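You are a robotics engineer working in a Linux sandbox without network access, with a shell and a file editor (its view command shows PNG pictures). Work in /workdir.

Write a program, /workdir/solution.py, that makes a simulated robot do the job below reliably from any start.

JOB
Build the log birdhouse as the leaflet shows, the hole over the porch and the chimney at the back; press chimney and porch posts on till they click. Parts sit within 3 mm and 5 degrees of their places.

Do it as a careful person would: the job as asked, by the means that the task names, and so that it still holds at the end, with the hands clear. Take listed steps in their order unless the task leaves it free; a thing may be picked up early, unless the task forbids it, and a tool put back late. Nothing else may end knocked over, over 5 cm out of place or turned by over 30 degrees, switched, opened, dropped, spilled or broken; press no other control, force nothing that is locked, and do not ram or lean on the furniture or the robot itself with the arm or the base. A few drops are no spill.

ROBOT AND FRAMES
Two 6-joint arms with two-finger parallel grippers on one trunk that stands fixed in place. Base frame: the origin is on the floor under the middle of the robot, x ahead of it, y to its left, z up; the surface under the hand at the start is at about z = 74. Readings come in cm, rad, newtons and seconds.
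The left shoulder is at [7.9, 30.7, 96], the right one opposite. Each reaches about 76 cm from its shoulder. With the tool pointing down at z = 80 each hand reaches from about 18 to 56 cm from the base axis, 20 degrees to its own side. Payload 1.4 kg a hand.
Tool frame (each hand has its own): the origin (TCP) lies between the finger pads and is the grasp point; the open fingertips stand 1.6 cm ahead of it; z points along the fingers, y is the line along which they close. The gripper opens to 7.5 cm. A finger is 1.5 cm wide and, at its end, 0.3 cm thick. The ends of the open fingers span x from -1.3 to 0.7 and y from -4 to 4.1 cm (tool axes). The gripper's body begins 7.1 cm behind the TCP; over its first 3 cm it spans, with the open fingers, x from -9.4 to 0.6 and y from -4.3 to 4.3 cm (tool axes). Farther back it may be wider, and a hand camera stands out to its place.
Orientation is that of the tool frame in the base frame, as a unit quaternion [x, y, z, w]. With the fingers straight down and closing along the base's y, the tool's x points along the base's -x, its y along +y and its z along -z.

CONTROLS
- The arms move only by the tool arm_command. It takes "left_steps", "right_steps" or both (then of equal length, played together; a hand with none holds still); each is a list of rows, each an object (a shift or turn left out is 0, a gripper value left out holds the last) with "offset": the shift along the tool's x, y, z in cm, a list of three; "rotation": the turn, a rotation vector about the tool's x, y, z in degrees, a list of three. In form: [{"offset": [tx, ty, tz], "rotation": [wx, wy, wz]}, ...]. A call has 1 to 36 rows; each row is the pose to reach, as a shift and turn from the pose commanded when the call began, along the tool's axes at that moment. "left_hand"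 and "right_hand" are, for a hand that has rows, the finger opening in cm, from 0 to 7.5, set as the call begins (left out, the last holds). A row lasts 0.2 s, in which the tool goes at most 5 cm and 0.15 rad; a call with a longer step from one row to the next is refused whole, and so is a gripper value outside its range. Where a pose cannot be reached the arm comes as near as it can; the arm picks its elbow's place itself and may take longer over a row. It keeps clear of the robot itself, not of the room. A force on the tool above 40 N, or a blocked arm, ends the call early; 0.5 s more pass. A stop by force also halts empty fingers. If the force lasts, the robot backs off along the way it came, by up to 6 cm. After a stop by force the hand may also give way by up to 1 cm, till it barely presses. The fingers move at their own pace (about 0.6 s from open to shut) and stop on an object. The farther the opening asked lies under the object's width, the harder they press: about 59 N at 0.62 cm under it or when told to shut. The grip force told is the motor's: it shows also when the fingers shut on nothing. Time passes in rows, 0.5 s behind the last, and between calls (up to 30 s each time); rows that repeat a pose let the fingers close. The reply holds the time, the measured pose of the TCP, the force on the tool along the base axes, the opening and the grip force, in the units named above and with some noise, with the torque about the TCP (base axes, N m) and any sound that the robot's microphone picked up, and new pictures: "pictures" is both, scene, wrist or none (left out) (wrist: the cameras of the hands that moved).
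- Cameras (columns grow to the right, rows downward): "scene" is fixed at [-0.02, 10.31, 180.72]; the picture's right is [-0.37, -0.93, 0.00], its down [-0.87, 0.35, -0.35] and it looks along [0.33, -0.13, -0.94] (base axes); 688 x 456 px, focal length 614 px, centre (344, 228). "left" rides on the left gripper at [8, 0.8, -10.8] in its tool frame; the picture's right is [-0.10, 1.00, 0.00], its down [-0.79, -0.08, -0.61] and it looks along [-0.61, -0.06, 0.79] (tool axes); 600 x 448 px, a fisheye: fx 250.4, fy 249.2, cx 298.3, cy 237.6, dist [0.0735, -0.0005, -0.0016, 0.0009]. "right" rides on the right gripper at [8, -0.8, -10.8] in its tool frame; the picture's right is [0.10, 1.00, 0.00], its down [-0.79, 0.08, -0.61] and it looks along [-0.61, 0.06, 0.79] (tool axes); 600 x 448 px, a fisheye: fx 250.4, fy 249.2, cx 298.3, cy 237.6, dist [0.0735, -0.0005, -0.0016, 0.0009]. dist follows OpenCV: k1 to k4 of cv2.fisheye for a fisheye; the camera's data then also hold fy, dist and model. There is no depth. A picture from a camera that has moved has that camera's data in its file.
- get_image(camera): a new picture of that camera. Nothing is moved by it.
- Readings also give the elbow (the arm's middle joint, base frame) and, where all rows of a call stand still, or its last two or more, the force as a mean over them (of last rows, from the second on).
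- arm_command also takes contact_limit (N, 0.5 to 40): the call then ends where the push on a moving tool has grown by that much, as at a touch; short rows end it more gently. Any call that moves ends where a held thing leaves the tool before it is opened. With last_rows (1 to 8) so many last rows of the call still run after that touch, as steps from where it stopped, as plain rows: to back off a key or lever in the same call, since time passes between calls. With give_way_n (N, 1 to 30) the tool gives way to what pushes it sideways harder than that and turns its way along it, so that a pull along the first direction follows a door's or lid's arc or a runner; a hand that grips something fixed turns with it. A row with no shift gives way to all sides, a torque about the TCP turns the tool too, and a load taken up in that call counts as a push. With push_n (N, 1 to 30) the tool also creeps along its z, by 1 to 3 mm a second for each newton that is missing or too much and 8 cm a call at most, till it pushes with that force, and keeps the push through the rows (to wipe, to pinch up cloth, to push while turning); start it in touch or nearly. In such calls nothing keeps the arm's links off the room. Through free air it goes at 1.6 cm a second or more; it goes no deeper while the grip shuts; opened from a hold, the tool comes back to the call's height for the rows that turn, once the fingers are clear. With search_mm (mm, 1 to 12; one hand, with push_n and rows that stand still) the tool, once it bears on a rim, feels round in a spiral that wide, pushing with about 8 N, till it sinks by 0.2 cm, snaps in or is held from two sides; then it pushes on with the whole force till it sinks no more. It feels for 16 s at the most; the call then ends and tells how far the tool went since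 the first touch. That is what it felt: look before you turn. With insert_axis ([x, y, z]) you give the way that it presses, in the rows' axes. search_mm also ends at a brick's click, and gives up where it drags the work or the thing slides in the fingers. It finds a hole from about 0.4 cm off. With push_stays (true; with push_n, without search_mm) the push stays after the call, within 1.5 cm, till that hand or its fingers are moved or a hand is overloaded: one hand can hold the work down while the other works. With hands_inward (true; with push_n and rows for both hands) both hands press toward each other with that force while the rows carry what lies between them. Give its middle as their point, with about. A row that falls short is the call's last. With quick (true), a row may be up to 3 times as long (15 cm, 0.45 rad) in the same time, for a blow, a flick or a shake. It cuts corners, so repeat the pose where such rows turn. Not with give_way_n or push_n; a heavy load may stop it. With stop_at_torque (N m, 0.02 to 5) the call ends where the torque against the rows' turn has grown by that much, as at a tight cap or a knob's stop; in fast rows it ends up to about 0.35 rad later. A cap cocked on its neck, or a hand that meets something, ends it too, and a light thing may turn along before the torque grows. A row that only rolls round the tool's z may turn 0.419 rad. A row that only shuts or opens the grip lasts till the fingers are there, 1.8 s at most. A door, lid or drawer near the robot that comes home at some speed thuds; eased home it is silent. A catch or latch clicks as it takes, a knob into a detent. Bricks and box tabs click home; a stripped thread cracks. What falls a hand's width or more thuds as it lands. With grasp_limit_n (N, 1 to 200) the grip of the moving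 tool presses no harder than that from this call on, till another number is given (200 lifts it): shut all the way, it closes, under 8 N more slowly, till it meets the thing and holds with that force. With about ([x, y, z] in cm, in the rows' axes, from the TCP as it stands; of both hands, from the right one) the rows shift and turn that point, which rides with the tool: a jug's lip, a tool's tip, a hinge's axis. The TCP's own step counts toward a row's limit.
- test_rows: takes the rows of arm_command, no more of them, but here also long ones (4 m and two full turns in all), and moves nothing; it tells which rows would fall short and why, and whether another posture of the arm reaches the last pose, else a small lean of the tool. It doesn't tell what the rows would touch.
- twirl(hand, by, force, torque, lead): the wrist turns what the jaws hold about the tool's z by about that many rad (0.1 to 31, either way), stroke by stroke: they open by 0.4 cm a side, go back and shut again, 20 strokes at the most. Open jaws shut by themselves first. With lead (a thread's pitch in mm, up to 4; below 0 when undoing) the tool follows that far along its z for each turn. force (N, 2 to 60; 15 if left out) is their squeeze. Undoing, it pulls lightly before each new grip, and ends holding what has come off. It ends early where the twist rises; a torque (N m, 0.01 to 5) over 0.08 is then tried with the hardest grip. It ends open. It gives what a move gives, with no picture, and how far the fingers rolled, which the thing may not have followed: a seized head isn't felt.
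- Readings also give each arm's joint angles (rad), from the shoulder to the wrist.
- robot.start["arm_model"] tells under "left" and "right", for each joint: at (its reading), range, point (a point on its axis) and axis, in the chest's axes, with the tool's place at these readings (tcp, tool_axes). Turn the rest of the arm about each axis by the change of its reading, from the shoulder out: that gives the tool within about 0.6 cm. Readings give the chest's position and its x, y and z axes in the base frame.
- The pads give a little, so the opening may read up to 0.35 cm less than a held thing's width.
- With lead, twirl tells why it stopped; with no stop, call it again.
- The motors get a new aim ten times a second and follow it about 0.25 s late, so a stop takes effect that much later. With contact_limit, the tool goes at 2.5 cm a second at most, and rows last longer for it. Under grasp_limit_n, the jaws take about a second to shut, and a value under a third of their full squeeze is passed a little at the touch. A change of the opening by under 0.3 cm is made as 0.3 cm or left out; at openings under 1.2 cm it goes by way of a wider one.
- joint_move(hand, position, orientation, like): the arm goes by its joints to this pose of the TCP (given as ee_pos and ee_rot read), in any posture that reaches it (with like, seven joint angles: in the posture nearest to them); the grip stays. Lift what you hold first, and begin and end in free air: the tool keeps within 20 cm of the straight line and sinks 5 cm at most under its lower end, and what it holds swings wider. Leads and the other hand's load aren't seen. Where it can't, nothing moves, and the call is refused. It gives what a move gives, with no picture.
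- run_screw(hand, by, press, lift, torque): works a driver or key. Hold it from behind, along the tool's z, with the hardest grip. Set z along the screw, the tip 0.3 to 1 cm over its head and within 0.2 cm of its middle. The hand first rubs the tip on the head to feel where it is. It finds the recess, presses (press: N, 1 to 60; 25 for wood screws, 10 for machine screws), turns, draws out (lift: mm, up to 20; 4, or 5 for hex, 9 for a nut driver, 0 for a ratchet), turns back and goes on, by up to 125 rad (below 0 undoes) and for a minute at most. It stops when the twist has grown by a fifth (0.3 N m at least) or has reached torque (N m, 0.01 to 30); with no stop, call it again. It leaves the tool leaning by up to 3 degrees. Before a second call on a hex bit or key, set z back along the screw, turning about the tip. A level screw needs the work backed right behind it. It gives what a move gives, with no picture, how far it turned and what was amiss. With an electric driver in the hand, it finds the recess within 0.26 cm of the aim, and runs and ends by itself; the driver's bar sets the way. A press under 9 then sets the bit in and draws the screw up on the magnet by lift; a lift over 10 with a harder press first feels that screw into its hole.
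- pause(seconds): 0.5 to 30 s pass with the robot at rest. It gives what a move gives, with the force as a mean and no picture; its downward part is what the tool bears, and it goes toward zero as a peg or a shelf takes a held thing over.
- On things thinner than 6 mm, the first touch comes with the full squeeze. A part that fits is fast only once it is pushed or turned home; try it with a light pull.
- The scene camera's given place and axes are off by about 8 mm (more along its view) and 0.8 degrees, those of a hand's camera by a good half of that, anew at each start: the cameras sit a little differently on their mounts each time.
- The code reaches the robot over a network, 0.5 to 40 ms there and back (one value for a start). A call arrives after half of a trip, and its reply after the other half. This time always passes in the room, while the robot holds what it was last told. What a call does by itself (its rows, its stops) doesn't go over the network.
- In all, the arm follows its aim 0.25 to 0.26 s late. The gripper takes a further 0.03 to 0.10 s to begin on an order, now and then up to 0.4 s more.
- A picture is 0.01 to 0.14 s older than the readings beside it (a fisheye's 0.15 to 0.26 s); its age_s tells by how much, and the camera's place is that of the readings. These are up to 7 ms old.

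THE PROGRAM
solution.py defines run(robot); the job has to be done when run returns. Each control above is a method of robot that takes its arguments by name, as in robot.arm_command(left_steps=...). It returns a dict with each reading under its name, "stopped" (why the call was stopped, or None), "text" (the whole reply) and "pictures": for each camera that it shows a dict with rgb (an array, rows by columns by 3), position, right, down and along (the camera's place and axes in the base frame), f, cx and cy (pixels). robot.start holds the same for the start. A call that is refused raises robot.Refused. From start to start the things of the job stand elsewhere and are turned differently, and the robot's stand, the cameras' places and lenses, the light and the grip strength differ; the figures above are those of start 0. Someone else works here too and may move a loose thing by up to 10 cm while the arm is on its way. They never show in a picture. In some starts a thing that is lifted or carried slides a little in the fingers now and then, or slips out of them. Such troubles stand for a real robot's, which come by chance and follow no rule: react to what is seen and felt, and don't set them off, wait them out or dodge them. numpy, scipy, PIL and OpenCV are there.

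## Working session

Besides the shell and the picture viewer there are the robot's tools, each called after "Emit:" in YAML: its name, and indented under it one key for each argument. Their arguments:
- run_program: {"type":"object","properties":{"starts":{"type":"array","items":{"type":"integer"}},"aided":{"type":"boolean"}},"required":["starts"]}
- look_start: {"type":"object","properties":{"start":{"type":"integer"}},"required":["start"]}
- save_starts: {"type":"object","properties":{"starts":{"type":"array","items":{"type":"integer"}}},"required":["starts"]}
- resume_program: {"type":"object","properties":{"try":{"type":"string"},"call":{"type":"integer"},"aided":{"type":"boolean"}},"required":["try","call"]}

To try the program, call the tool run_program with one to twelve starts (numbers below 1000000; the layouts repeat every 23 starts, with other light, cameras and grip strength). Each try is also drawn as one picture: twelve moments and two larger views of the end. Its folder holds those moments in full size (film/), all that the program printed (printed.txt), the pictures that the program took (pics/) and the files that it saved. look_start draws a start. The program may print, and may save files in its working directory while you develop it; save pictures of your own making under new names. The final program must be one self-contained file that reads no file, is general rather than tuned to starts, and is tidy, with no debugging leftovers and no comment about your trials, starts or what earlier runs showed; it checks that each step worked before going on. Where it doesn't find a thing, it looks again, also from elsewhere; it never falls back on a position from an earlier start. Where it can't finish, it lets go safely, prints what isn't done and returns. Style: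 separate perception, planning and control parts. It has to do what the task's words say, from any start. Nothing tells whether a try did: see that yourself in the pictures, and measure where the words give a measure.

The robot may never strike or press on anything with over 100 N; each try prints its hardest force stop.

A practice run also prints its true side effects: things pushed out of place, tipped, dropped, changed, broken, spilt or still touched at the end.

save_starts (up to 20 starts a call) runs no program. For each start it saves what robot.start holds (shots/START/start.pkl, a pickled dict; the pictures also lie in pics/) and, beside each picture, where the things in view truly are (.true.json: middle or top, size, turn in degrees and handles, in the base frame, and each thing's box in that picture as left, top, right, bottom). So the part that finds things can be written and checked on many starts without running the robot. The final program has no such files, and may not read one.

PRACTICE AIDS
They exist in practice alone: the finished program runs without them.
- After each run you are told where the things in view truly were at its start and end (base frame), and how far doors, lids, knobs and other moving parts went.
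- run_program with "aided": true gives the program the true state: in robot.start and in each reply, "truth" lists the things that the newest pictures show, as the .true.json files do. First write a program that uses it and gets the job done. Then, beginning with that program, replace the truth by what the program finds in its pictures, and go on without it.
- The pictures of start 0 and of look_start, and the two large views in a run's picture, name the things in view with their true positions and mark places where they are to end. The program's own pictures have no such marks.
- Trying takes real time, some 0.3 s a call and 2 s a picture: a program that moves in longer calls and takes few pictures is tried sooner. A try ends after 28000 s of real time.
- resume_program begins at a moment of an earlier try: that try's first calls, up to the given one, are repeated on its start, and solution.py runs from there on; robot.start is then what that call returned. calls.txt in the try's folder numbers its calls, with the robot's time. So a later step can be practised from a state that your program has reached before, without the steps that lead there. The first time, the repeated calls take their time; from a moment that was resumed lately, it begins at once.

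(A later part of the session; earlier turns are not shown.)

View /tmp/m1.png

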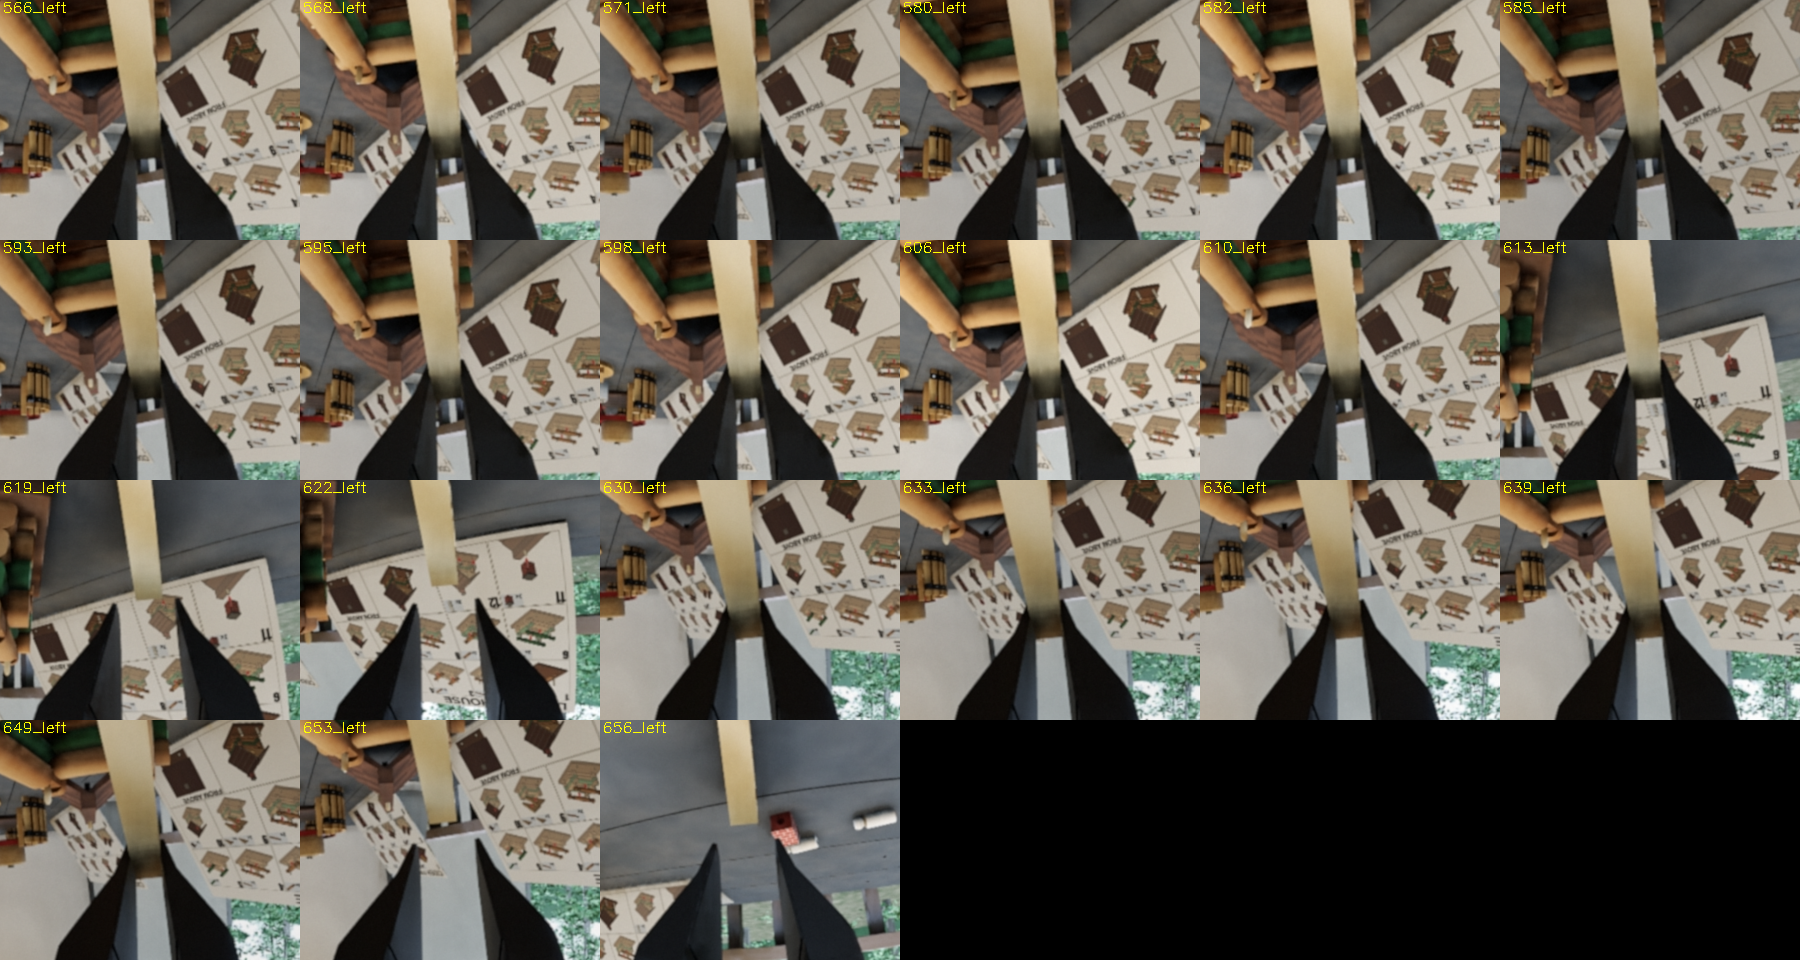

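```bash
cd /workdir && ./build final && awk 'length>120' solution.py | head -3; diff /tmp/solution_final_v1.py solution.py
```

```text
2999 solution.py
1297c1297
<     A tall thing hides the table behind it, so it may stand nearer than it seemed.
---
>     A tall thing hides the table behind it, so it may stand nearer than it seemed, or merge with what stands there.
1300a1301,1303
>     offsets = [step * nearer for step in np.arange(0, 0.7 * height, 1.3)]
>     offsets += [radius * turn(Z, angle) @ nearer for radius in np.arange(2, 0.8 * height, 2)
>                 for angle in np.linspace(0, 2 * np.pi, int(3 * radius), endpoint=False)[1:]]
1302c1305
<     for step in np.arange(0, 0.7 * height, 1.3):
---
>     for offset in offsets:
1304c1307
<             starts = (guess.at(pose(p=step * nearer) @ guess.pose) for guess in guesses)
---
>             starts = (guess.at(pose(p=offset) @ guess.pose) for guess in guesses)
```

Emit:
run_program:
  starts: [100,101,102,103,104,105]
  aided: false

```text
start 100: the program ran to its end; ended at 1111 s after 737 calls; force stops 0; side effects: none; picture: runs/050_start100/film.png
truly, at the start (base frame, cm): birdhouse floor middle [54.2, -11.4, 79.4], turned -74.0 degrees; long plain log middle [34.7, -0.3, 75.0], turned 76.0 degrees; long plain log middle [51.1, 3.7, 75.0], turned 9.0 degrees; short plain log middle [37.6, -16.8, 75.0], turned 79.0 degrees; short plain log middle [40.8, -27.1, 75.0], turned 4.0 degrees; long plain log middle [39.4, 10.5, 75.0], turned 4.0 degrees; long plain log middle [59.4, 8.9, 75.0], turned 1.0 degrees; short green log middle [35.5, -32.7, 75.0], turned 1.0 degrees; short green log middle [36.9, -47.8, 75.0], turned -16.0 degrees; long green log middle [39.7, 15.4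, 75.0], turned 2.0 degrees; long green log middle [60.9, 20.8, 75.0], turned 1.0 degrees; short plain log middle [38.5, -37.0, 75.0], turned -5.0 degrees; short plain log middle [35.7, -42.0, 75.0], turned -3.0 degrees; long plain log middle [41.9, 20.7, 75.0], turned 5.0 degrees; long plain log middle [60.5, 13.7, 75.0], turned 2.0 degrees; gable with a hole middle [39.9, 26.1, 77.7], turned 8.0 degrees
truly, at the end (base frame, cm): birdhouse floor middle [44.2, -5.5, 79.4], turned -63.0 degrees; long plain log middle [42.6, -6.2, 82.6], turned 117.0 degrees; short plain log middle [43.9, 0.6, 77.6], turned 27.0 degrees; short plain log middle [48.8, -9.3, 77.6], turned 27.0 degrees; long plain log middle [42.6, -6.3, 76.6], turned -63.0 degrees; long plain log middle [42.6, -6.3, 78.6], turned -63.0 degrees; short green log middle [43.8, 0.5, 79.6], turned 27.0 degrees; short green log middle [48.8, -9.4, 79.6], turned 27.0 degrees; long green log middle [50.1, -2.6, 80.6], turned -63.0 degrees; long green log middle [42.6, -6.3, 80.6], turned -63.0 degrees; short plain log middle [48.8, -9.3, 81.6], turned 27.0 degrees; short plain log middle [43.9, 0.5, 81.6], turned 27.0 degrees; long plain log middle [50.1, -2.5, 76.6], turned -63.0 degrees; long plain log middle [50.1, -2.5, 78.6], turned -63.0 degrees; gable with a hole middle [42.6, -6.2, 87.2], turned -63.0 degrees; birdhouse roof middle [46.4, -4.3, 88.7], turned -64.0 degrees
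Setback: a long plain log is not where it was.
The birdhouse is built.

start 101: the program ran to its end; ended at 1215 s after 779 calls; force stops 0; side effects: none; picture: runs/050_start101/film.png
truly, at the start (base frame, cm): birdhouse floor middle [49.5, -8.2, 79.4], turned -91.0 degrees; long plain log middle [32.7, 3.3, 75.0], turned -99.0 degrees; long plain log middle [56.7, 7.9, 75.0], turned -17.0 degrees; short plain log middle [25.9, -8.1, 75.0], turned 110.0 degrees; short plain log middle [32.1, -22.0, 75.0], turned -3.0 degrees; long plain log middle [34.8, 15.6, 75.0], turned 5.0 degrees; long plain log middle [54.1, 14.7, 75.0], turned -5.0 degrees; short green log middle [33.0, -26.5, 75.0], turned 0.0 degrees; short green log middle [35.8, -42.8, 75.0], turned -1.0 degrees; long green log middle [35.3, 21.8, 75.0], turned 1.0 degrees; long green log middle [53.0, 25.5, 75.0], turned 1.0 degrees; short plain log middle [35.3, -30.6, 75.0], turned 179.0 degrees; short plain log middle [31.3, -36.5, 75.0], turned 9.0 degrees; long plain log middle [35.0, 28.6, 75.0], turned -9.0 degrees; long plain log middle [56.3, 19.9, 75.0], turned -1.0 degrees; gable with a hole middle [33.0, 35.1, 77.7], turned -13.0 degrees
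truly, at the end (base frame, cm): birdhouse floor middle [44.3, -8.0, 79.4], turned -70.0 degrees; long plain log middle [50.6, -5.8, 76.6], turned -70.0 degrees; long plain log middle [42.7, -8.6, 78.6], turned -70.0 degrees; short plain log middle [44.7, -2.1, 81.6], turned 20.0 degrees; short plain log middle [44.7, -2.0, 77.6], turned 21.0 degrees; long plain log middle [42.7, -8.7, 76.6], turned -70.0 degrees; short green log middle [48.5, -12.3, 79.6], turned 21.0 degrees; short green log middle [44.6, -2.1, 79.6], turned 20.0 degrees; long green log middle [42.7, -8.7, 80.6], turned -69.0 degrees; long green log middle [50.6, -5.7, 80.6], turned -69.0 degrees; short plain log middle [48.5, -12.3, 77.6], turned -160.0 degrees; short plain log middle [48.5, -12.3, 81.6], turned 20.0 degrees; long plain log middle [42.6, -8.6, 82.6], turned -70.0 degrees; long plain log middle [50.5, -5.8, 78.6], turned -70.0 degrees; gable with a hole middle [42.7, -8.7, 87.2], turned -70.0 degrees; birdhouse roof middle [46.6, -7.2, 88.7], turned -69.0 degrees
Setback: the chimney lies otherwise than planned for.
Setback: the house does not look as expected.
Setback: the house does not look as expected.
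The birdhouse is built.

start 102: the program ran to its end; ended at 2435 s after 1435 calls; force stops 0; side effects: none; picture: runs/050_start102/film.png
truly, at the start (base frame, cm): birdhouse floor middle [51.7, -5.4, 79.4], turned 2.0 degrees; long plain log middle [33.5, 9.2, 75.0], turned -7.0 degrees; long plain log middle [51.0, 10.7, 75.0], turned -2.0 degrees; short plain log middle [32.7, -9.9, 75.0], turned -80.0 degrees; short plain log middle [30.8, -20.6, 75.0], turned 3.0 degrees; long plain log middle [34.5, 15.5, 75.0], turned 0.0 degrees; long plain log middle [52.5, 15.5, 75.0], turned 0.0 degrees; short green log middle [30.7, -27.5, 75.0], turned -3.0 degrees; short green log middle [32.5, -46.9, 75.0], turned 6.0 degrees; long green log middle [34.5, 20.5, 75.0], turned 0.0 degrees; long green log middle [54.3, 26.5, 75.0], turned 2.0 degrees; short plain log middle [30.3, -31.8, 75.0], turned -1.0 degrees; short plain log middle [30.5, -39.2, 75.0], turned 18.0 degrees; long plain log middle [36.5, 25.1, 75.0], turned -3.0 degrees; long plain log middle [51.9, 19.9, 75.0], turned -3.0 degrees; gable with a hole middle [35.5, 31.3, 77.7], turned 15.0 degrees
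truly, at the end (base frame, cm): birdhouse floor middle [46.2, -3.2, 79.4], turned -56.0 degrees; long plain log middle [44.7, -4.1, 82.6], turned -56.0 degrees; long plain log middle [51.7, 0.4, 78.6], turned -56.0 degrees; short plain log middle [45.1, 2.7, 77.6], turned -146.0 degrees; short plain log middle [51.3, -6.4, 81.6], turned 34.0 degrees; long plain log middle [51.6, 0.5, 82.6], turned -56.0 degrees; long plain log middle [44.7, -4.2, 76.6], turned -56.0 degrees; short green log middle [51.2, -6.4, 79.6], turned 34.0 degrees; short green log middle [45.2, 2.7, 79.6], turned 34.0 degrees; long green log middle [44.7, -4.2, 80.6], turned -56.0 degrees; long green log middle [51.6, 0.5, 80.6], turned -56.0 degrees; short plain log middle [45.1, 2.7, 81.6], turned 34.0 degrees; short plain log middle [51.3, -6.4, 77.6], turned 34.0 degrees; long plain log middle [44.7, -4.3, 78.6], turned -56.0 degrees; long plain log middle [51.7, 0.5, 76.6], turned -56.0 degrees; gable with a hole middle [42.6, 15.9, 74.8], turned -37.0 degrees
Setback: the left arm stopped: stopped in row 10 (left hand): the held thing left the tool; the commanded pose is now the measured one.
Setback: the left arm stopped: stopped in row 7 (left hand): the held thing left the tool; the commanded pose is now the measured one.
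Setback: a gable with a hole is not found.
Setback: a gable with a hole is not found.
Setback: a gable with a hole is not found.
Setback: a gable with a hole is not found.
Setback: a gable with a hole is not found.
Setback: a gable with a hole is not found.
Setback: a gable with a hole is not found.
Setback: a gable with a hole is not found.
Setback: a gable with a hole is not found.
The work gets no further.
Not in place: 1 x gable with a hole.
Not in place: 1 x roof.
Not in place: 1 x chimney.
Not in place: 2 x porch post.

start 103: the program ran to its end; ended at 1192 s after 778 calls; force stops 0; side effects: none; picture: runs/050_start103/film.png
truly, at the start (base frame, cm): birdhouse floor middle [56.0, -6.2, 79.4], turned 8.0 degrees; long plain log middle [39.0, 8.6, 75.0], turned 1.0 degrees; long plain log middle [57.8, 9.6, 75.0], turned -8.0 degrees; short plain log middle [34.2, -15.3, 75.0], turned -176.0 degrees; short plain log middle [38.9, -22.1, 75.0], turned -5.0 degrees; long plain log middle [40.2, 14.8, 75.0], turned 0.0 degrees; long plain log middle [57.4, 15.1, 75.0], turned 3.0 degrees; short green log middle [38.7, -27.8, 75.0], turned 1.0 degrees; short green log middle [38.7, -41.0, 75.0], turned 3.0 degrees; long green log middle [38.7, 19.3, 75.0], turned -3.0 degrees; long green log middle [58.8, 24.9, 75.0], turned 0.0 degrees; short plain log middle [37.7, -32.5, 75.0], turned -3.0 degrees; short plain log middle [38.8, -36.5, 75.0], turned 0.0 degrees; long plain log middle [37.3, 25.0, 75.0], turned -3.0 degrees; long plain log middle [57.9, 21.1, 75.0], turned 1.0 degrees; gable with a hole middle [39.1, 29.8, 77.7], turned -3.0 degrees
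truly, at the end (base frame, cm): birdhouse floor middle [46.2, -2.9, 79.4], turned -51.0 degrees; long plain log middle [44.8, -3.9, 82.6], turned -50.0 degrees; long plain log middle [44.8, -4.0, 78.6], turned -51.0 degrees; short plain log middle [44.6, 2.9, 81.6], turned -141.0 degrees; short plain log middle [51.6, -5.6, 77.6], turned 40.0 degrees; long plain log middle [44.8, -4.0, 76.6], turned -51.0 degrees; long plain log middle [51.2, 1.4, 78.6], turned -51.0 degrees; short green log middle [51.5, -5.6, 79.6], turned 40.0 degrees; short green log middle [44.6, 3.0, 79.6], turned 39.0 degrees; long green log middle [44.9, -4.0, 80.6], turned -50.0 degrees; long green log middle [51.3, 1.4, 80.6], turned -51.0 degrees; short plain log middle [51.6, -5.6, 81.6], turned 40.0 degrees; short plain log middle [44.6, 2.9, 77.6], turned 39.0 degrees; long plain log middle [51.4, 1.3, 82.6], turned -50.0 degrees; long plain log middle [51.3, 1.3, 76.6], turned -51.0 degrees; gable with a hole middle [44.8, -3.9, 87.2], turned -50.0 degrees
Setback: the chimney lies otherwise than planned for.
The birdhouse is built.

start 104: the program ran to its end; ended at 1308 s after 864 calls; force stops 0; side effects: none; picture: runs/050_start104/film.png
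truly, at the start (base frame, cm): birdhouse floor middle [48.2, -4.0, 79.4], turned -85.0 degrees; long plain log middle [32.7, 10.6, 75.0], turned 3.0 degrees; long plain log middle [53.2, 9.4, 75.0], turned -5.0 degrees; short plain log middle [31.1, -5.1, 75.0], turned 56.0 degrees; short plain log middle [32.8, -17.9, 75.0], turned 9.0 degrees; long plain log middle [32.6, 15.4, 75.0], turned -2.0 degrees; long plain log middle [50.9, 15.4, 75.0], turned 5.0 degrees; short green log middle [31.2, -24.3, 75.0], turned -6.0 degrees; short green log middle [42.3, -42.3, 75.0], turned 179.0 degrees; long green log middle [33.5, 20.3, 75.0], turned 0.0 degrees; long green log middle [52.4, 26.2, 75.0], turned 2.0 degrees; short plain log middle [32.9, -30.7, 75.0], turned 13.0 degrees; short plain log middle [32.1, -36.0, 75.0], turned 0.0 degrees; long plain log middle [34.5, 25.5, 75.0], turned 0.0 degrees; long plain log middle [54.2, 20.1, 75.0], turned -3.0 degrees; gable with a hole middle [34.2, 30.1, 77.7], turned -7.0 degrees
truly, at the end (base frame, cm): birdhouse floor middle [46.7, -4.2, 79.4], turned -62.0 degrees; long plain log middle [45.1, -5.1, 78.6], turned 117.0 degrees; long plain log middle [52.5, -1.2, 78.6], turned -62.0 degrees; short plain log middle [46.2, 1.7, 81.6], turned 28.0 degrees; short plain log middle [51.3, -8.0, 77.6], turned 28.0 degrees; long plain log middle [52.5, -1.2, 82.6], turned -62.0 degrees; long plain log middle [45.0, -5.0, 76.6], turned -62.0 degrees; short green log middle [46.2, 1.8, 79.6], turned 28.0 degrees; short green log middle [51.3, -8.0, 79.6], turned -152.0 degrees; long green log middle [52.5, -1.1, 80.6], turned -62.0 degrees; long green log middle [45.1, -5.1, 80.6], turned -62.0 degrees; short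 plain log middle [46.2, 1.7, 77.6], turned 28.0 degrees; short plain log middle [51.3, -8.0, 81.6], turned 28.0 degrees; long plain log middle [45.1, -5.1, 82.6], turned -62.0 degrees; long plain log middle [52.5, -1.2, 76.6], turned -63.0 degrees; gable with a hole middle [45.0, -5.2, 87.2], turned -62.0 degrees
Setback: a roof is not where it was.
Setback: the short green log has slid too far in the hand.
Setback: a long green log is not where it was.
Setback: a long green log is not where it was.
The birdhouse is built.

start 105: the program ran to its end; ended at 1093 s after 727 calls; force stops 0; side effects: none; picture: runs/050_start105/film.png
truly, at the start (base frame, cm): birdhouse floor middle [56.0, -12.5, 79.4], turned 99.0 degrees; long plain log middle [36.2, -9.2, 75.0], turned -39.0 degrees; long plain log middle [53.6, 0.5, 75.0], turned 0.0 degrees; short plain log middle [36.2, -24.1, 75.0], turned 153.0 degrees; short plain log middle [35.5, -31.6, 75.0], turned -8.0 degrees; long plain log middle [38.4, 5.8, 75.0], turned 2.0 degrees; long plain log middle [56.2, 5.9, 75.0], turned 7.0 degrees; short green log middle [40.0, -37.5, 75.0], turned -3.0 degrees; short green log middle [35.8, -52.8, 75.0], turned 7.0 degrees; long green log middle [39.1, 10.8, 75.0], turned -5.0 degrees; long green log middle [63.4, 16.8, 75.0], turned -7.0 degrees; short plain log middle [37.1, -42.1, 75.0], turned 0.0 degrees; short plain log middle [36.4, -45.8, 75.0], turned -2.0 degrees; long plain log middle [40.4, 15.3, 75.0], turned -2.0 degrees; long plain log middle [59.3, 10.7, 75.0], turned -1.0 degrees; gable with a hole middle [40.9, 25.6, 77.7], turned -28.0 degrees
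truly, at the end (base frame, cm): birdhouse floor middle [41.7, -8.5, 79.4], turned 145.0 degrees; long plain log middle [42.9, -7.0, 82.6], turned -35.0 degrees; long plain log middle [42.8, -7.1, 78.6], turned -35.0 degrees; short plain log middle [44.8, -13.6, 81.6], turned -125.0 degrees; short plain log middle [35.9, -7.3, 81.6], turned 55.0 degrees; long plain log middle [42.8, -7.1, 76.6], turned -35.0 degrees; long plain log middle [37.9, -13.8, 82.6], turned -35.0 degrees; short green log middle [35.9, -7.3, 79.6], turned 55.0 degrees; short green log middle [44.9, -13.6, 79.6], turned 55.0 degrees; long green log middle [37.9, -13.9, 80.6], turned -35.0 degrees; long green log middle [42.8, -6.9, 80.6], turned -35.0 degrees; short plain log middle [35.8, -7.3, 77.6], turned 55.0 degrees; short plain log middle [44.8, -13.6, 77.6], turned 55.0 degrees; long plain log middle [37.9, -13.9, 76.6], turned -35.0 degrees; long plain log middle [37.9, -13.8, 78.6], turned -35.0 degrees; gable with a hole middle [42.7, -7.0, 87.2], turned -35.0 degrees
Setback: the chimney lies otherwise than planned for.
The birdhouse is built.
```

```bash
cd /workdir && cp solution.py /tmp/solution_final_v2.py && cp -r src /tmp/src_v12 && ./py finals.py 050_start100 44.2 -5.5 -63 050_start101 44.3 -8.0 -70 050_start103 46.2 -2.9 -51 050_start104 46.7 -4.2 -62 050_start105 41.7 -8.5 145 && ./py -c "
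import cv2,numpy as np,glob
m=cv2.imread('/tmp/m1.png'); f=cv2.imread(glob.glob('/workdir/runs/050_start102/film/11_*')[0]); m[496:,744:744+496]=cv2.resize(f[60:260,160:560],(496,248)); cv2.imwrite('/tmp/m1.png',m)"; cat src/50_planning.py
```

```text
# =============================================================================
# Planning: free room, routes, grips, and places to put things
# =============================================================================

ROBOT_BODY = Shape([block(-20, 16, -43, 43, 79, 87)] + [turned([(8.5, 80), (8.5, 112)], (6, y)) for y in (30, -30)],
                   step=20)
TRANSIT_MARGIN = 1.6
HOVER = 3.5                     # height over a grip from which the hand looks and comes down
TIP = shift(-0.1, 0, -1.55)     # the TCP as seen from the middle of the fingertips


class Limb:
    """An arm with balls round its hand, widened for their uncertainty, and round a thing held in the tool frame."""

    def __init__(self, model, opening, held=None):
        self.model, self.balls = model, hand_balls(opening, model.mount())
        self.balls[:, 3] += 0.06 + 0.025 * norm(self.balls[:, [X, Z]] - (0, 1.6))
        if held is not None:
            points = apply(held.pose, held.shape.points[::3])
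            self.balls = np.vstack([self.balls, np.insert(points, 3, 0.2, axis=1)])


class Room:
    """What the arms keep clear of: known things, foreign ground of unknown height, and holds that failed.

    Ghosts are parts that are being looked for, at the places where they were last seen.
    """

    def __init__(self, things, ground=None, failed=(), ghosts=()):
        self.things, self.ground, self.failed, self.ghosts = list(things), ground, failed, list(ghosts)

    def without(self, *things):
        return Room([thing for thing in self.things if thing not in things], self.ground, self.failed, self.ghosts)

    def with_(self, *things):
        return Room(self.things + list(things), self.ground, self.failed, self.ghosts)

    def reluctance(self, model, tools):
        """Extra cost of tool poses that are much like those of failed holds."""
        costs = np.zeros(tools.shape[:-2])
        for hold in (hold for hold in self.failed if hold.model is model):
            near = norm(tools[..., :3, 3] - hold.tool[:3, 3]) < 3.0
            alike = (tools[..., :3, :3] * hold.tool[:3, :3]).sum((-1, -2)) > 1 + 2 * np.cos(18 * DEG)
            costs += 3.5 * near * alike
        return costs

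    def clearance(self, tools, limb, limit=TRANSIT_MARGIN):
        """For each tool pose, how far the arm stays from known things and from foreign ground."""
        hand = self.free(apply(tools, limb.balls[:, :3]), limb.balls[:, 3], limit, body=True)
        return np.minimum(hand, self.free(*limb.model.link_balls(tools), limit))

    def free(self, centres, radii, limit, body=False):
        """For each set of balls, how far it stays from known things and from foreign ground."""
        points = centres.reshape(-1, 3)
        radii = np.resize(radii, len(points))
        free = np.minimum(points[:, Z] - TABLE, radii + limit)
        low, high = points.min(0) - radii.max() - limit, points.max(0) + radii.max() + limit
        if body and low[X] < ROBOT_BODY.high[X]:
            free = ROBOT_BODY.distance(points, free)
        for thing in self.things + self.ghosts:
            corners = apply(thing.pose, thing.shape.corners)
            if (corners.min(0) < high).all() and (corners.max(0) > low).all():
                free = thing.shape.distance(apply(inverse(thing.pose), points), free)
        foreign = radii + limit if self.ground is None else self.ground.from_foreign(points)
        both = np.minimum(np.stack([free, foreign], -1) - radii[:, None], limit)
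        return both.reshape(centres.shape[:-1] + (2,)).min(-2)


def detours(model, tool):
    """Poses higher up, farther back or more upright than a tool pose."""
    offset = tool[:2, 3] - model.base[:2]
    inward, backward = -np.r_[unit(offset), 0], np.cross(tool[:3, Y], (0, 0, -1))
    ways = [0 * inward, 7 * inward, 15 * inward, 9 * backward, 18 * backward]
    poses = [pose(p=way + (0, 0, up)) @ tool for way in ways for up in (0.5, 3, 7, 12)]
    swing, roll = model.solve(tool)[0][[0, 5]]
    poses += [aim(np.r_[model.base[:2] - inward[:2] * out, z], swing / DEG, 20) @ spin(Z, -roll * share)
              for out, z in ((34, 97), (42, 99), (40, 106)) for share in (0, 1)]
    return poses


def joint_line(model, first, last, step):
    """Joint angles on the straight way between two postures, about step cm apart at the hand."""
    distance, angle = gap(*model.chain([first, last])[0])
    count = int(max(distance + 12 * angle, 30 * np.abs(last - first).max()) / step) + 2
    return first + np.outer(np.linspace(0, 1, count), last - first)


def plan_route(limb, room, start, goal, loaded=False):
    """The corners, as joint angles, of a clear way between two true tool poses, or None.

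    A loaded hand would rather stay over the table.
    """
    model = limb.model
    tools = np.array([start, goal] + detours(model, start) + detours(model, goal))
    angles, reach = model.angles_for(tools)
    clear = room.clearance(tools, limb)
    needed = np.minimum(clear - 0.15, TRANSIT_MARGIN - 0.15)
    usable = (reach > 0.03) & (clear[:, 0] > 1.0) & (clear[:, 1] >= needed[:2, 1].min())
    usable[:2] = True
    angles, needed = angles[usable], needed[usable]
    lengths = norm((angles[:, None] - angles) * (1.5, 1, 1, 0.7, 0.7, 0.4)) + 0.2
    if loaded:
        beyond = np.maximum(2 - room.ground.lookup(room.ground.inside, tools[usable, :3, 3]), 0)
        lengths += 0.3 * (beyond + beyond[:, None])
    checked = set()
    while True:
        total, parents = dijkstra(lengths, indices=1, return_predecessors=True)
        if np.isinf(total[0]):
            return None
        path = [0]
        while path[-1] != 1:
            path.append(parents[path[-1]])
        for a, b in zip(path, path[1:]):
            if (a, b) not in checked:
                way = model.true_pose(model.chain(joint_line(model, angles[a], angles[b], 1.5))[0])
                if (room.clearance(way, limb) < np.minimum(needed[a], needed[b])).any():
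                    lengths[a, b] = lengths[b, a] = 0
                    break
                checked.add((a, b))
        else:
            return angles[path]


class Grips:
    """The ways to hold a kind of part: tool poses in its frame, widths and costs.

    The firm ones serve for building, the makeshift ones only to fetch a part nearer.
    """

    def __init__(self, firm, makeshift=()):
        firm = list(firm)
        tools, self.widths, self.costs = map(np.array, zip(*firm, *makeshift))
        self.tools, self.firm = tools @ TIP, np.arange(len(tools)) < len(firm)
        self.costs[~self.firm] += 2.5


def tips_at(x, y, lowest, yaw, pitch):
    """The fingertips over a point, with their lower corner at a height."""
    return aim((x, y, lowest + 0.47 * abs(np.sin(pitch * DEG))), yaw, pitch)


def grips_along(places, lowest, width, yaw=0):
    """Grips from above on the sides of a part that runs along its x, or at a yaw to that."""
    for place, pitch in itertools.product(places, range(-20, 60, 5)):
        cost = 0.4 * abs(place) + ((pitch - 15) / 35) ** 2
        yield spin(Z, yaw * DEG) @ tips_at(place, 0, lowest, 0, pitch), width, cost


def makeshift_grips_on_log(shape):
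    """By the end, with one finger in the notch, which also serves to roll it; and across a log that has rolled."""
    for end, pitch in itertools.product((1, -1), (-38, -25, 10, 25, 35, 45, 52)):
        yield tips_at(end * (shape.high[X] - 0.6), 0.15 * np.sign(pitch), 0.58, 90, pitch), LOG_END, 0.5
    for tool, width, cost in grips_along((0, 1.5, -1.5), -0.6, 2.0):
        yield spin(X, np.pi / 2) @ tool, width, cost
    for roll, pitch in itertools.product((51, -51), range(-15, 50, 10)):
        yield spin(X, roll * DEG) @ tips_at(0, 0, -0.4, 0, pitch), 2.27, 1.0


def grips_on_roof_peg():
    for yaw, pitch in itertools.product(range(0, 360, 30), (20, 35, 50)):
        yield tips_at(0, CHIMNEY_Y, RIDGE + 0.25, yaw, pitch) @ shift(-0.2), 0.6, 0.0


def grips_on_stub(height, width, depth):
    """Grips on a small upright part; laid on its side, it is met at a pitch 90 degrees less."""
    for pitch in range(40, 75, 5):
        yield aim((0, 0, height), 0, pitch) @ shift(z=depth), width, ((pitch - 55) / 15) ** 2


def grips_on_lying_stub(shape):
    """Grips along a small lying part, a little skew to it, and from end to end."""
    length, width = shape.high[Z], 2 * shape.high[X]
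    upright = shift(z=0.45 * length) @ spin(Y, -np.pi / 2)
    for pitch in (0, 20, 35, 44, 49):
        for way, skew in itertools.product((0, 180), (0, 18, -18, 35, -35)):
            tips = tips_at(0, 0, -0.36 * width, way + skew, pitch)
            yield upright @ tips, width + abs(skew) / 22, (skew / 20) ** 2 - 2
        for way in (1, -1):
            yield upright @ tips_at(0.05 * length, way * pitch / 120, -0.38 * width, way * 90, pitch), length, 0.0


def grips_on_sills():
    for x, yaw in itertools.product((DOWEL_X, -DOWEL_X), (90, -90)):
        for tool, width, cost in grips_along((-5.3, -4.6, -0.7, 0, 0.7, 1.4, 2.1), 0.12, 2.0, yaw):
            yield shift(x, HOUSE_Y, PLATE) @ tool, width, cost


LONG_GRIPS = Grips(grips_along((0, 1, -1, 2, -2), -0.6, 2.0), makeshift_grips_on_log(LONG_SHAPE))
SHORT_GRIPS = Grips(grips_along((0, 1, -1), -0.6, 2.0), makeshift_grips_on_log(SHORT_SHAPE))
GABLE_GRIPS = Grips(grips_along((0.3,), 5.0, 1.6))
GRIPS = {
    FLOOR: Grips(grips_on_sills()),
    LONG_PLAIN: LONG_GRIPS, LONG_GREEN: LONG_GRIPS, SHORT_PLAIN: SHORT_GRIPS, SHORT_GREEN: SHORT_GRIPS,
    FRONT_GABLE: GABLE_GRIPS, BACK_GABLE: GABLE_GRIPS,
    ROOF: Grips(itertools.chain(*(grips_along((0.3, -0.7), 8.75, 1.8, yaw) for yaw in (90, -90))), grips_on_roof_peg()),
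    CHIMNEY: Grips(grips_on_stub(1.55, 2.5, 0.6), grips_on_lying_stub(CHIMNEY_SHAPE)),
    POST: Grips(grips_on_stub(2.2, 1.6, 0.24), grips_on_lying_stub(POST_SHAPE)),
}


def reach_costs(model, tools, rise):
    """How awkward tool poses are for an arm, also when raised; infinite where it can't get."""
    costs = np.full(tools.shape[:-2], np.inf)
    likely = (tools[..., Z, Z] < -0.35) & (norm(tools[..., :2, 3] - model.base[:2]) < 76)
    angles, reach = model.angles_for(tools[likely])
    reach = np.minimum(reach, model.angles_for(raised(tools[likely], rise))[1])
    fine = (reach > 0.05) & (angles[:, 2] < 140 * DEG)
    costs[likely] = np.where(fine, 0.12 / np.maximum(reach, 0.05) + 0.15 * (angles[:, 4:] ** 2).sum(1), np.inf)
    return costs


class Hold:
    """One arm's hand on a part at one place."""

    def __init__(self, model, thing, tool, width, opening, cost):
        self.model, self.thing, self.tool = model, thing, tool
        self.width, self.opening, self.cost = width, opening, cost

    @property
    def grip(self):
        return inverse(self.thing.pose) @ self.tool


def find_holds(models, room, thing, rise=HOVER, only=None, grips=None):
    """The best clear hold for each arm and grip, keyed by both; the room includes the thing."""
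    grips, holds, only = grips or GRIPS[thing.kind], {}, only and set(only)
    poses = thing.pose @ thing.kind.symmetries
    tools = poses[:, None] @ grips.tools
    for model in models:
        costs = reach_costs(model, tools, rise) + room.reluctance(model, tools)
        if only is not None:
            costs[:, [(model, index) not in only for index in range(len(grips.costs))]] = np.inf
        for width in np.unique(grips.widths):
            which = np.argwhere(np.isfinite(costs) & (grips.widths == width))
            for spare, penalty in ((1.7, 0), (1.2, 0.3), (0.8, 1.0)):
                if not len(which):
                    break
                way = raised(tools[tuple(which.T)], np.linspace(0, rise, int(rise / 3) + 2)[:, None])
                clear = room.clearance(way, Limb(model, width + spare), 1.0).min(0)
                for (side, index), (known, foreign) in zip(which, clear):
                    cost = costs[side, index] + penalty + 4 * max(0.15 - known, 0) + 0.7 * (1 - foreign)
                    best = holds.get((model, index))
                    if known > 0 and (best is None or cost < best.cost):
                        holds[model, index] = Hold(model, thing.at(poses[side]), tools[side, index], width,
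                                                   width + spare, cost)
                which = which[(clear[:, 0] < 0.15) & (clear[:, 0] > -0.6)]
    return holds


class Move:
    """Takes a part with one hold and sets it down elsewhere with the same grip."""

    def __init__(self, thing, take, give, cost):
        self.thing, self.take, self.give, self.cost = thing, take, give, cost


def direct_move(thing, takes, gives):
    costs = GRIPS[thing.kind].costs
    moves = [Move(thing, take, gives[key], take.cost + gives[key].cost + costs[key[1]])
             for key, take in takes.items() if key in gives]
    return min(moves, key=lambda move: move.cost, default=None)


def clear_grips(model, things, thing, rise, grips, margin=0.0):
    """Grip numbers and tool poses that fit on a thing among others, whatever the arm can reach."""
    rows = []
    tools = (thing.pose @ thing.kind.symmetries)[:, None] @ grips.tools
    for width in np.unique(grips.widths):
        which = np.argwhere((tools[..., Z, Z] < -0.35) & (grips.widths == width))
        if len(which):
            way = raised(tools[tuple(which.T)], np.linspace(0, rise, 3)[:, None])
            balls = Limb(model, width + 1.2).balls
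            clear = Room(things + [thing]).free(apply(way, balls[:, :3]), balls[:, 3], 0.5)
            rows += list(which[clear.min(0)[:, 0] > margin])
    sides, indices = np.array(rows, int).reshape(-1, 2).T
    return indices, tools[sides, indices]


def travel_costs(model, tools, rise):
    """Reach costs that also rule out a wrist too near the robot's body."""
    costs, balls = reach_costs(model, tools, rise), Limb(model, 2.0).balls
    fine = np.isfinite(costs)
    if fine.any():
        large = balls[balls[:, 3] > 2.3]
        distances = ROBOT_BODY.distance(apply(tools[fine], large[:, :3]).reshape(-1, 3), 10)
        clear = (distances.reshape(-1, len(large)) - large[:, 3]).min(1)
        costs[fine] += np.where(clear > 1.5, np.maximum(4 - clear, 0), np.inf)
    return costs


def footprint(thing, spacing=1.5):
    """Points that cover the ground under a thing."""
    corners = apply(thing.pose, thing.shape.corners) * (1, 1, 0)
    outline = corners[ConvexHull(corners[:, :2]).vertices]
    rim = np.vstack([np.linspace(a, b, int(norm(b - a) / spacing) + 1, endpoint=False)
                     for a, b in zip(outline, np.roll(outline, 1, axis=0))])
    rim = rim[np.unique((rim / 0.6).round(), axis=0, return_index=True)[1]]
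    return np.vstack([rim] + [rim[::2] + share * (rim.mean(0) - rim[::2]) for share in (0.35, 0.7)])


class Spots:
    """The free places on the table for a part in one rest, and what it costs each arm and grip to get there."""

    def __init__(self, models, room, thing, rest, keep_off, grips):
        ground = room.ground
        places = itertools.product(np.arange(22, 70, 2.0), np.arange(-46, 51, 2.0), [TABLE])
< truncated lines 308-311 >
...d([*room.without(thing).things, *room.ghosts, *keep_off]), ground.foreign)
        free = ground.lookup(np.minimum(field, ground.inside + (0 if thing.kind is POST else 1)), points).min(1)
        chosen = np.flatnonzero(free > 1.3)
        chosen = np.random.default_rng(len(chosen)).permutation(chosen)[:700]
        self.things = [thing.at(flat @ rest) for flat in flats[chosen]]
        self.crowding = 0.6 * np.maximum(3 - free[chosen], 0)
        indices, tools = clear_grips(models[0], [], thing.at(raised(rest, TABLE)), 0.0, grips)
        tools = flats[chosen] @ raised(tools, -TABLE)[:, None]
        self.costs = {}
        for model in models:
            for index, costs in zip(indices, travel_costs(model, tools, HOVER)):
                self.costs[model, index] = np.minimum(costs, self.costs.get((model, index), np.inf))
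        self.grip_costs = grips.costs

    def cheapest(self, ends):
        """For each spot, the least cost of a move between it and one of the ends: costs keyed like holds."""
        options = [self.costs[key] + self.grip_costs[key[1]] + cost for key, cost in ends.items() if key in self.costs]
        return np.min(options + [np.full(len(self.things), np.inf)], axis=0) + self.crowding


REGRIP = 3.0                    # cost of setting a part down and taking it again


def plan_stopover(models, room, thing, takes, gives, keep_off=(), rest=None):
    """The first move of the cheapest way to the gives by way of the table; without gives, just out of the way."""
    rest = rest_of(thing) if rest is None else rest
    spots, others = Spots(models, room, thing, rest, keep_off, GRIPS[thing.kind]), room.without(thing)
    if not spots.things:
        return None
    if gives:
        last = spots.cheapest({key: hold.cost for key, hold in gives.items()}) + REGRIP
        onward = np.minimum(last, spots.cheapest({key: (c + last).min() for key, c in spots.costs.items()}) + REGRIP)
    else:
        last, onward = None, 0.03 * norm(np.array([spot.middle for spot in spots.things]) - thing.middle)
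    total, moves = spots.cheapest({key: hold.cost for key, hold in takes.items()}) + onward, []
    poses = np.array([spot.pose for spot in spots.things])
    for _ in range(25):
        best = total.argmin()
        if np.isinf(total[best]) or len(moves) == 3:
            break
        spot = spots.things[best]
        holds = find_holds(models, others.with_(spot), spot, only=[*takes, *gives])
        move, later = direct_move(thing, takes, holds), onward[best]
        if gives and later == last[best]:
            second = direct_move(spot, holds, gives)
            later = second.cost + REGRIP if second else np.inf
        if move and np.isfinite(later):
            move.cost += later + spots.crowding[best]
            moves.append(move)
        distance, angle = gap(poses, spot.pose)
        total[(distance < 4) & (angle < 0.6)] = np.inf
    return min(moves, key=lambda move: move.cost, default=None)


def on_its_side(thing):
    return thing.kind in LOGS and abs(rest_of(thing)[Z, Z]) < 0.9


def plan_righting(models, room, log, takes, keep_off):
    """A move that rolls a log from its side onto its notches, or takes it to where there is room for that."""
    grips, upright = GRIPS[log.kind], log.kind.rests[0][0]
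    by_end = itertools.product(models, np.flatnonzero(grips.widths == LOG_END))
    rolling = {key: Hold(key[0], log, None, LOG_END, None, 0.0) for key in by_end}
    return (plan_stopover(models, room, log, takes, {}, keep_off, upright)
            or plan_stopover(models, room, log, takes, rolling, [*keep_off, log]))


def present_grip(held, width):
    return Grips([(inverse(TIP @ held.pose), width, 0.0)])


def hold_as_it_is(model, room, held, width, goal, rise):
    """The hold that puts the part in the hand at a goal without a new grip, or None."""
    return find_holds([model], room.with_(goal), goal, rise, grips=present_grip(held, width)).get((model, 0))


def releases(held):
    """Poses over the table from which the part in the hand comes to rest when let go; the gentlest first.

    Where the hand can't lean far enough, the part is left to tip over the last bit.
    """
    def fingers(rest):
        return (rest @ inverse(held.pose))[:3, Z]

    rests = [min(group[0] @ held.kind.symmetries, key=lambda rest: fingers(rest)[Z]) for group in held.kind.rests]
    yield from rests if held.kind in LOGS else sorted(rests, key=lambda rest: fingers(rest)[Z])
    for tilt, drop in ((12 * DEG, 0.3), (24 * DEG, 0.3), (24 * DEG, 0.8)) if held.kind not in GABLES else ():
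        tilted = from_twist(np.r_[0, 0, 0, tilt * unit(np.cross(fingers(rests[0]), (0, 0, -1)))]) @ rests[0]
        yield raised(tilted, drop - apply(tilted, held.shape.corners)[:, Z].min())


def plan_put_down(model, room, held, width, tool):
    """A hold that puts the part in the hand on a free spot not far off, or None."""
    for rest in releases(held):
        spots = Spots([model], room, held, rest, (), present_grip(held, width))
        costs = spots.cheapest({(model, 0): 0.0}) + [0.03 * norm(spot.middle - tool[:3, 3]) for spot in spots.things]
        order = np.argsort(costs)[:min(np.isfinite(costs).sum(), 60)]
        holds = (hold_as_it_is(model, room, held, width, spots.things[index], HOVER) for index in order)
        best = min(itertools.islice(filter(None, holds), 6), key=lambda hold: hold.cost, default=None)
        if best:
            return best
    return None


def firm_holds(models, room, goal, rise):
    firm = itertools.product(models, np.flatnonzero(GRIPS[goal.kind].firm))
    return find_holds(models, room.with_(goal), goal, rise, only=list(firm))


def plan_unblocking(models, room, loose, target, is_free):
    """A move that takes away a loose part which keeps the hands from a target."""
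    near = [thing for thing in loose if thing is not target and norm(thing.middle - target.middle) < 25]
    near.sort(key=lambda thing: norm(thing.middle - target.middle) - 2 * thing.middle[Z])
    culprits = [thing for thing in near if is_free(room.without(thing))]
    for thing in culprits or (near if is_free(room.without(*near)) else []):
        move = plan_stopover(models, room, thing, find_holds(models, room, thing), {}, [bulk([target], 7), thing])
        if move:
            return move
    return None


def plan_delivery(models, room, candidates, goal, rise):
    """The next move that brings one of the candidates toward a goal, and whether it gets there."""
    gives = candidates and firm_holds(models, room, goal, rise)
    if not gives:
        return None, False
    takes = {thing: find_holds(models, room, thing) for thing in candidates}
    direct = min(filter(None, (direct_move(thing, takes[thing], gives) for thing in candidates)),
                 key=lambda move: move.cost, default=None)
    if direct and direct.cost < 4 + REGRIP:
        return direct, True
    graspable = sorted((t for t in candidates if takes[t]),
                       key=lambda t: (on_its_side(t), min(hold.cost for hold in takes[t].values())))
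    stopovers = (plan_righting(models, room, thing, takes[thing], [goal]) if on_its_side(thing) else
                 plan_stopover(models, room, thing, takes[thing], gives, [goal]) for thing in graspable)
    stopover = next(filter(None, stopovers), None)
    if direct and (stopover is None or direct.cost < stopover.cost + 1):
        return direct, True
    return stopover, False


def floor_way(start, goal, count=9):
    """Poses of the floor as it slides to a goal, or to each of several; it turns mostly toward the end."""
    shares = np.linspace(0, 1, count).reshape((-1,) + (1,) * (goal.ndim - 2))
    yaws = heading(start) + heading(inverse(start) @ goal) * shares ** 1.5
    return pose(turn(Z, yaws), start[:3, 3] + shares[..., None] * (goal[..., :3, 3] - start[:3, 3]))


def in_floors_way(way, thing, spare=0.9):
    """Whether a loose thing is where the floor slides, or crowds the place where it stops."""
    local = apply(inverse(way), footprint(thing, 3.0))
    beside = norm(np.maximum(np.abs(local[..., :2]) - FLOOR.hull.high[:2], 0)).min(-1)
    wanted = 2.5 * spare if thing.middle[Z] > TABLE + 2 else 0.0
    return (beside.min(0) < np.minimum(spare, beside[0] - 0.1)) | (beside[-1] < wanted)


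def house_before(seat, floor_pose):
    """The floor and what is built on it by the time that a seat is due."""
    return [Thing(FLOOR, floor_pose)] + [earlier.on(floor_pose) for earlier in SEATS[:SEATS.index(seat)]]


def bulk(things, margin):
    """A block round some things, square to the first of them."""
    corners = np.vstack([apply(inverse(things[0].pose) @ thing.pose, thing.shape.corners) for thing in things])
    zone = things[0].at(things[0].pose)
    zone.shape = Shape([block(*np.c_[corners.min(0) - margin, corners.max(0) + margin].ravel())], step=20)
    return zone


def last_seat(kind):
    return [seat for seat in SEATS if seat.kind is kind][-1]


def seat_costs(models, floors, seat, loose):
    """For each pose of the floor, the cost of the best way to fill a seat, with a change of hands if need be."""
    base, grips = shift(z=TABLE), GRIPS[seat.kind]
    indices, tools = clear_grips(models[0], house_before(seat, base), seat.on(base), seat.entry, grips, 0.02)
    lying_there = Thing(seat.kind, base @ seat.kind.rests[0][0])
    from_table = clear_grips(models[0], [], lying_there, 0.0, grips, 0.02)[0]
    usable = np.flatnonzero(np.isin(indices, from_table) & grips.firm[indices])
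    directions = np.c_[tools[usable, :3, Z] / 0.17, tools[usable, :3, X] / 0.5].round()
    usable = usable[np.unique(directions, axis=0, return_index=True)[1]]
    tools, best = floors[:, None] @ raised(tools[usable], -TABLE), np.full(len(floors), np.inf)
    for model in models:
        far = [model.outward * thing.middle[Y] < -10 for thing in loose if thing.kind is seat.kind]
        costs = travel_costs(model, tools, seat.entry + 2) + grips.costs[indices[usable]]
        best = np.minimum(best, costs.min(1, initial=np.inf) + (REGRIP + 1) * np.mean(far or [0]))
    return best


def rank_sites(models, ground, floor, loose, seats, stuck):
    """Places for the floor from which the arms reach all the seats, and their costs."""
    places = np.array(list(itertools.product(np.arange(32, 55, 2), np.arange(-16, 17, 2), [TABLE])))
    yaws = heading(floor.pose) + np.arange(-180, 180, 12) * DEG
    sites = np.concatenate([floor.pose[None], pose(turn(Z, yaws)[:, None], places).reshape(-1, 4, 4)])
    distance, angle = gap(floor.pose, sites)
    costs = np.r_[-2 * REGRIP, np.zeros(len(sites) - 1)] + 0.1 * distance + 3 * angle
    outline = footprint(Thing(FLOOR, pose()), 4.0)
    costs[1:][ground.lookup(ground.inside, apply(sites[1:], outline)).min(1) < -1] = np.inf
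    for number, seat in enumerate(sorted(seats, key=lambda seat: not seat.clicks)):
        if number == min(2, len(seats) - 1):
            way = floor_way(floor.pose, sites)
            foreign = ground.lookup(ground.foreign, apply(way, outline)).min(-1)
            costs[foreign.min(0) < np.minimum(1.0, foreign[0] - 0.1)] = np.inf
            costs += sum((REGRIP + 1 + 20 * (thing in stuck)) * in_floors_way(way, thing) for thing in loose)
        keep = np.argsort(costs)[:min(np.isfinite(costs).sum(), 5000 if number < 3 else 1000 if number < 7 else 300)]
        if not len(keep):
            break
        sites, costs = sites[keep], costs[keep] + seat_costs(models, sites[keep], seat, loose)
    return sites, costs


def choose_site(models, room, house, seats, stuck):
    """Where the floor should stand, and which loose parts have to make way first; None if nowhere."""
    loose, best = room.without(*house).things, (np.inf, None)
    sites, costs = rank_sites(models, room.ground, house[0], loose, seats, stuck)
    holds = {}
    for thing in loose:
        later = [other for other in loose if PARTS.index(other.kind) > max(PARTS.index(thing.kind), len(LOGS) - 1)]
        holds[thing] = list(find_holds(models, Room([thing] + later, room.ground), thing).values())
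    graspable = functools.cache(lambda thing: bool(find_holds(models, room, thing)))

    def walled_in(thing, site):
        walls = Room(house_before(last_seat(thing.kind), site))
        return norm(thing.middle - site[:3, 3]) < 35 and holds[thing] and not any(
            walls.clearance(hold.tool[None], Limb(hold.model, hold.opening))[0, 0] > 0.9
            for hold in holds[thing])

    for index in np.argsort(costs)[:40]:
        if costs[index] < best[0]:
            way = floor_way(house[0].pose, sites[index])
            movers = [thing for thing in loose if in_floors_way(way, thing)]
            walled = [thing for thing in loose if thing not in movers and walled_in(thing, sites[index])]
            cost = costs[index] + (REGRIP + 1) * len(walled) + 20 * sum(not graspable(t) for t in movers + walled)
            best = min(best, (cost, (sites[index], movers + walled)), key=lambda option: option[0])
    return best[1]


def plan_slide(models, room, house, goal):
    """The hold on a sill or a top log that slides the floor farthest toward a goal, and the floor's way."""
    floor, best = house[0], (np.inf, None, None)
    way, loose = floor_way(floor.pose, goal, 17), room.without(*house)
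    for thing in (thing for thing in house[-2:] if thing.kind in LOGS + [FLOOR]):
        rise = TABLE + DOWEL_TOP - thing.pose[Z, 3] - (PLATE if thing is floor else 0) + 0.5
        for (_, index), hold in firm_holds(models, room.without(thing), thing, rise).items():
            tools = way @ inverse(floor.pose) @ hold.tool
            costs = travel_costs(hold.model, tools, rise)
            count = int(np.cumprod(np.isfinite(costs)).sum())
            if count < 3:
                continue
            cost = hold.cost + GRIPS[thing.kind].costs[index] + costs[:count].max() + 0.8 * (len(way) - count)
            if cost < best[0] and loose.clearance(tools[:count], Limb(hold.model, hold.opening))[:, 0].min() > 0.3:
                best = cost, hold, way[:count]
    return best[1:]


def look_poses(model, room, target, distance):
    """Clear tool poses whose camera has a point in full view, the most convenient first."""
    bearing = np.arctan2(*(target - model.base)[1::-1]) / DEG
    angles = np.array(list(itertools.product(range(-100, 101, 20), range(-15, 76, 15), (-25, 0, 25))))
    tools = np.array([aim((0, 0, 0), bearing + yaw, pitch, lean) for yaw, pitch, lean in angles])
    cameras = tools @ model.mount()
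    rays = cameras[:, :3, :3] @ unit(np.array([0, -0.4, 1]))
    tools[:, :3, 3] = target - distance * rays - cameras[:, :3, 3]
    costs = reach_costs(model, tools, 0.0) + 3 * (1 + rays[:, Z])
    order = np.argsort(costs)[:np.isfinite(costs).sum()]
    if not len(order):
        return []
    clear = room.clearance(tools[order], Limb(model, WIDEST))
    return list(tools[order[(clear > 1.5).all(1)]])
```

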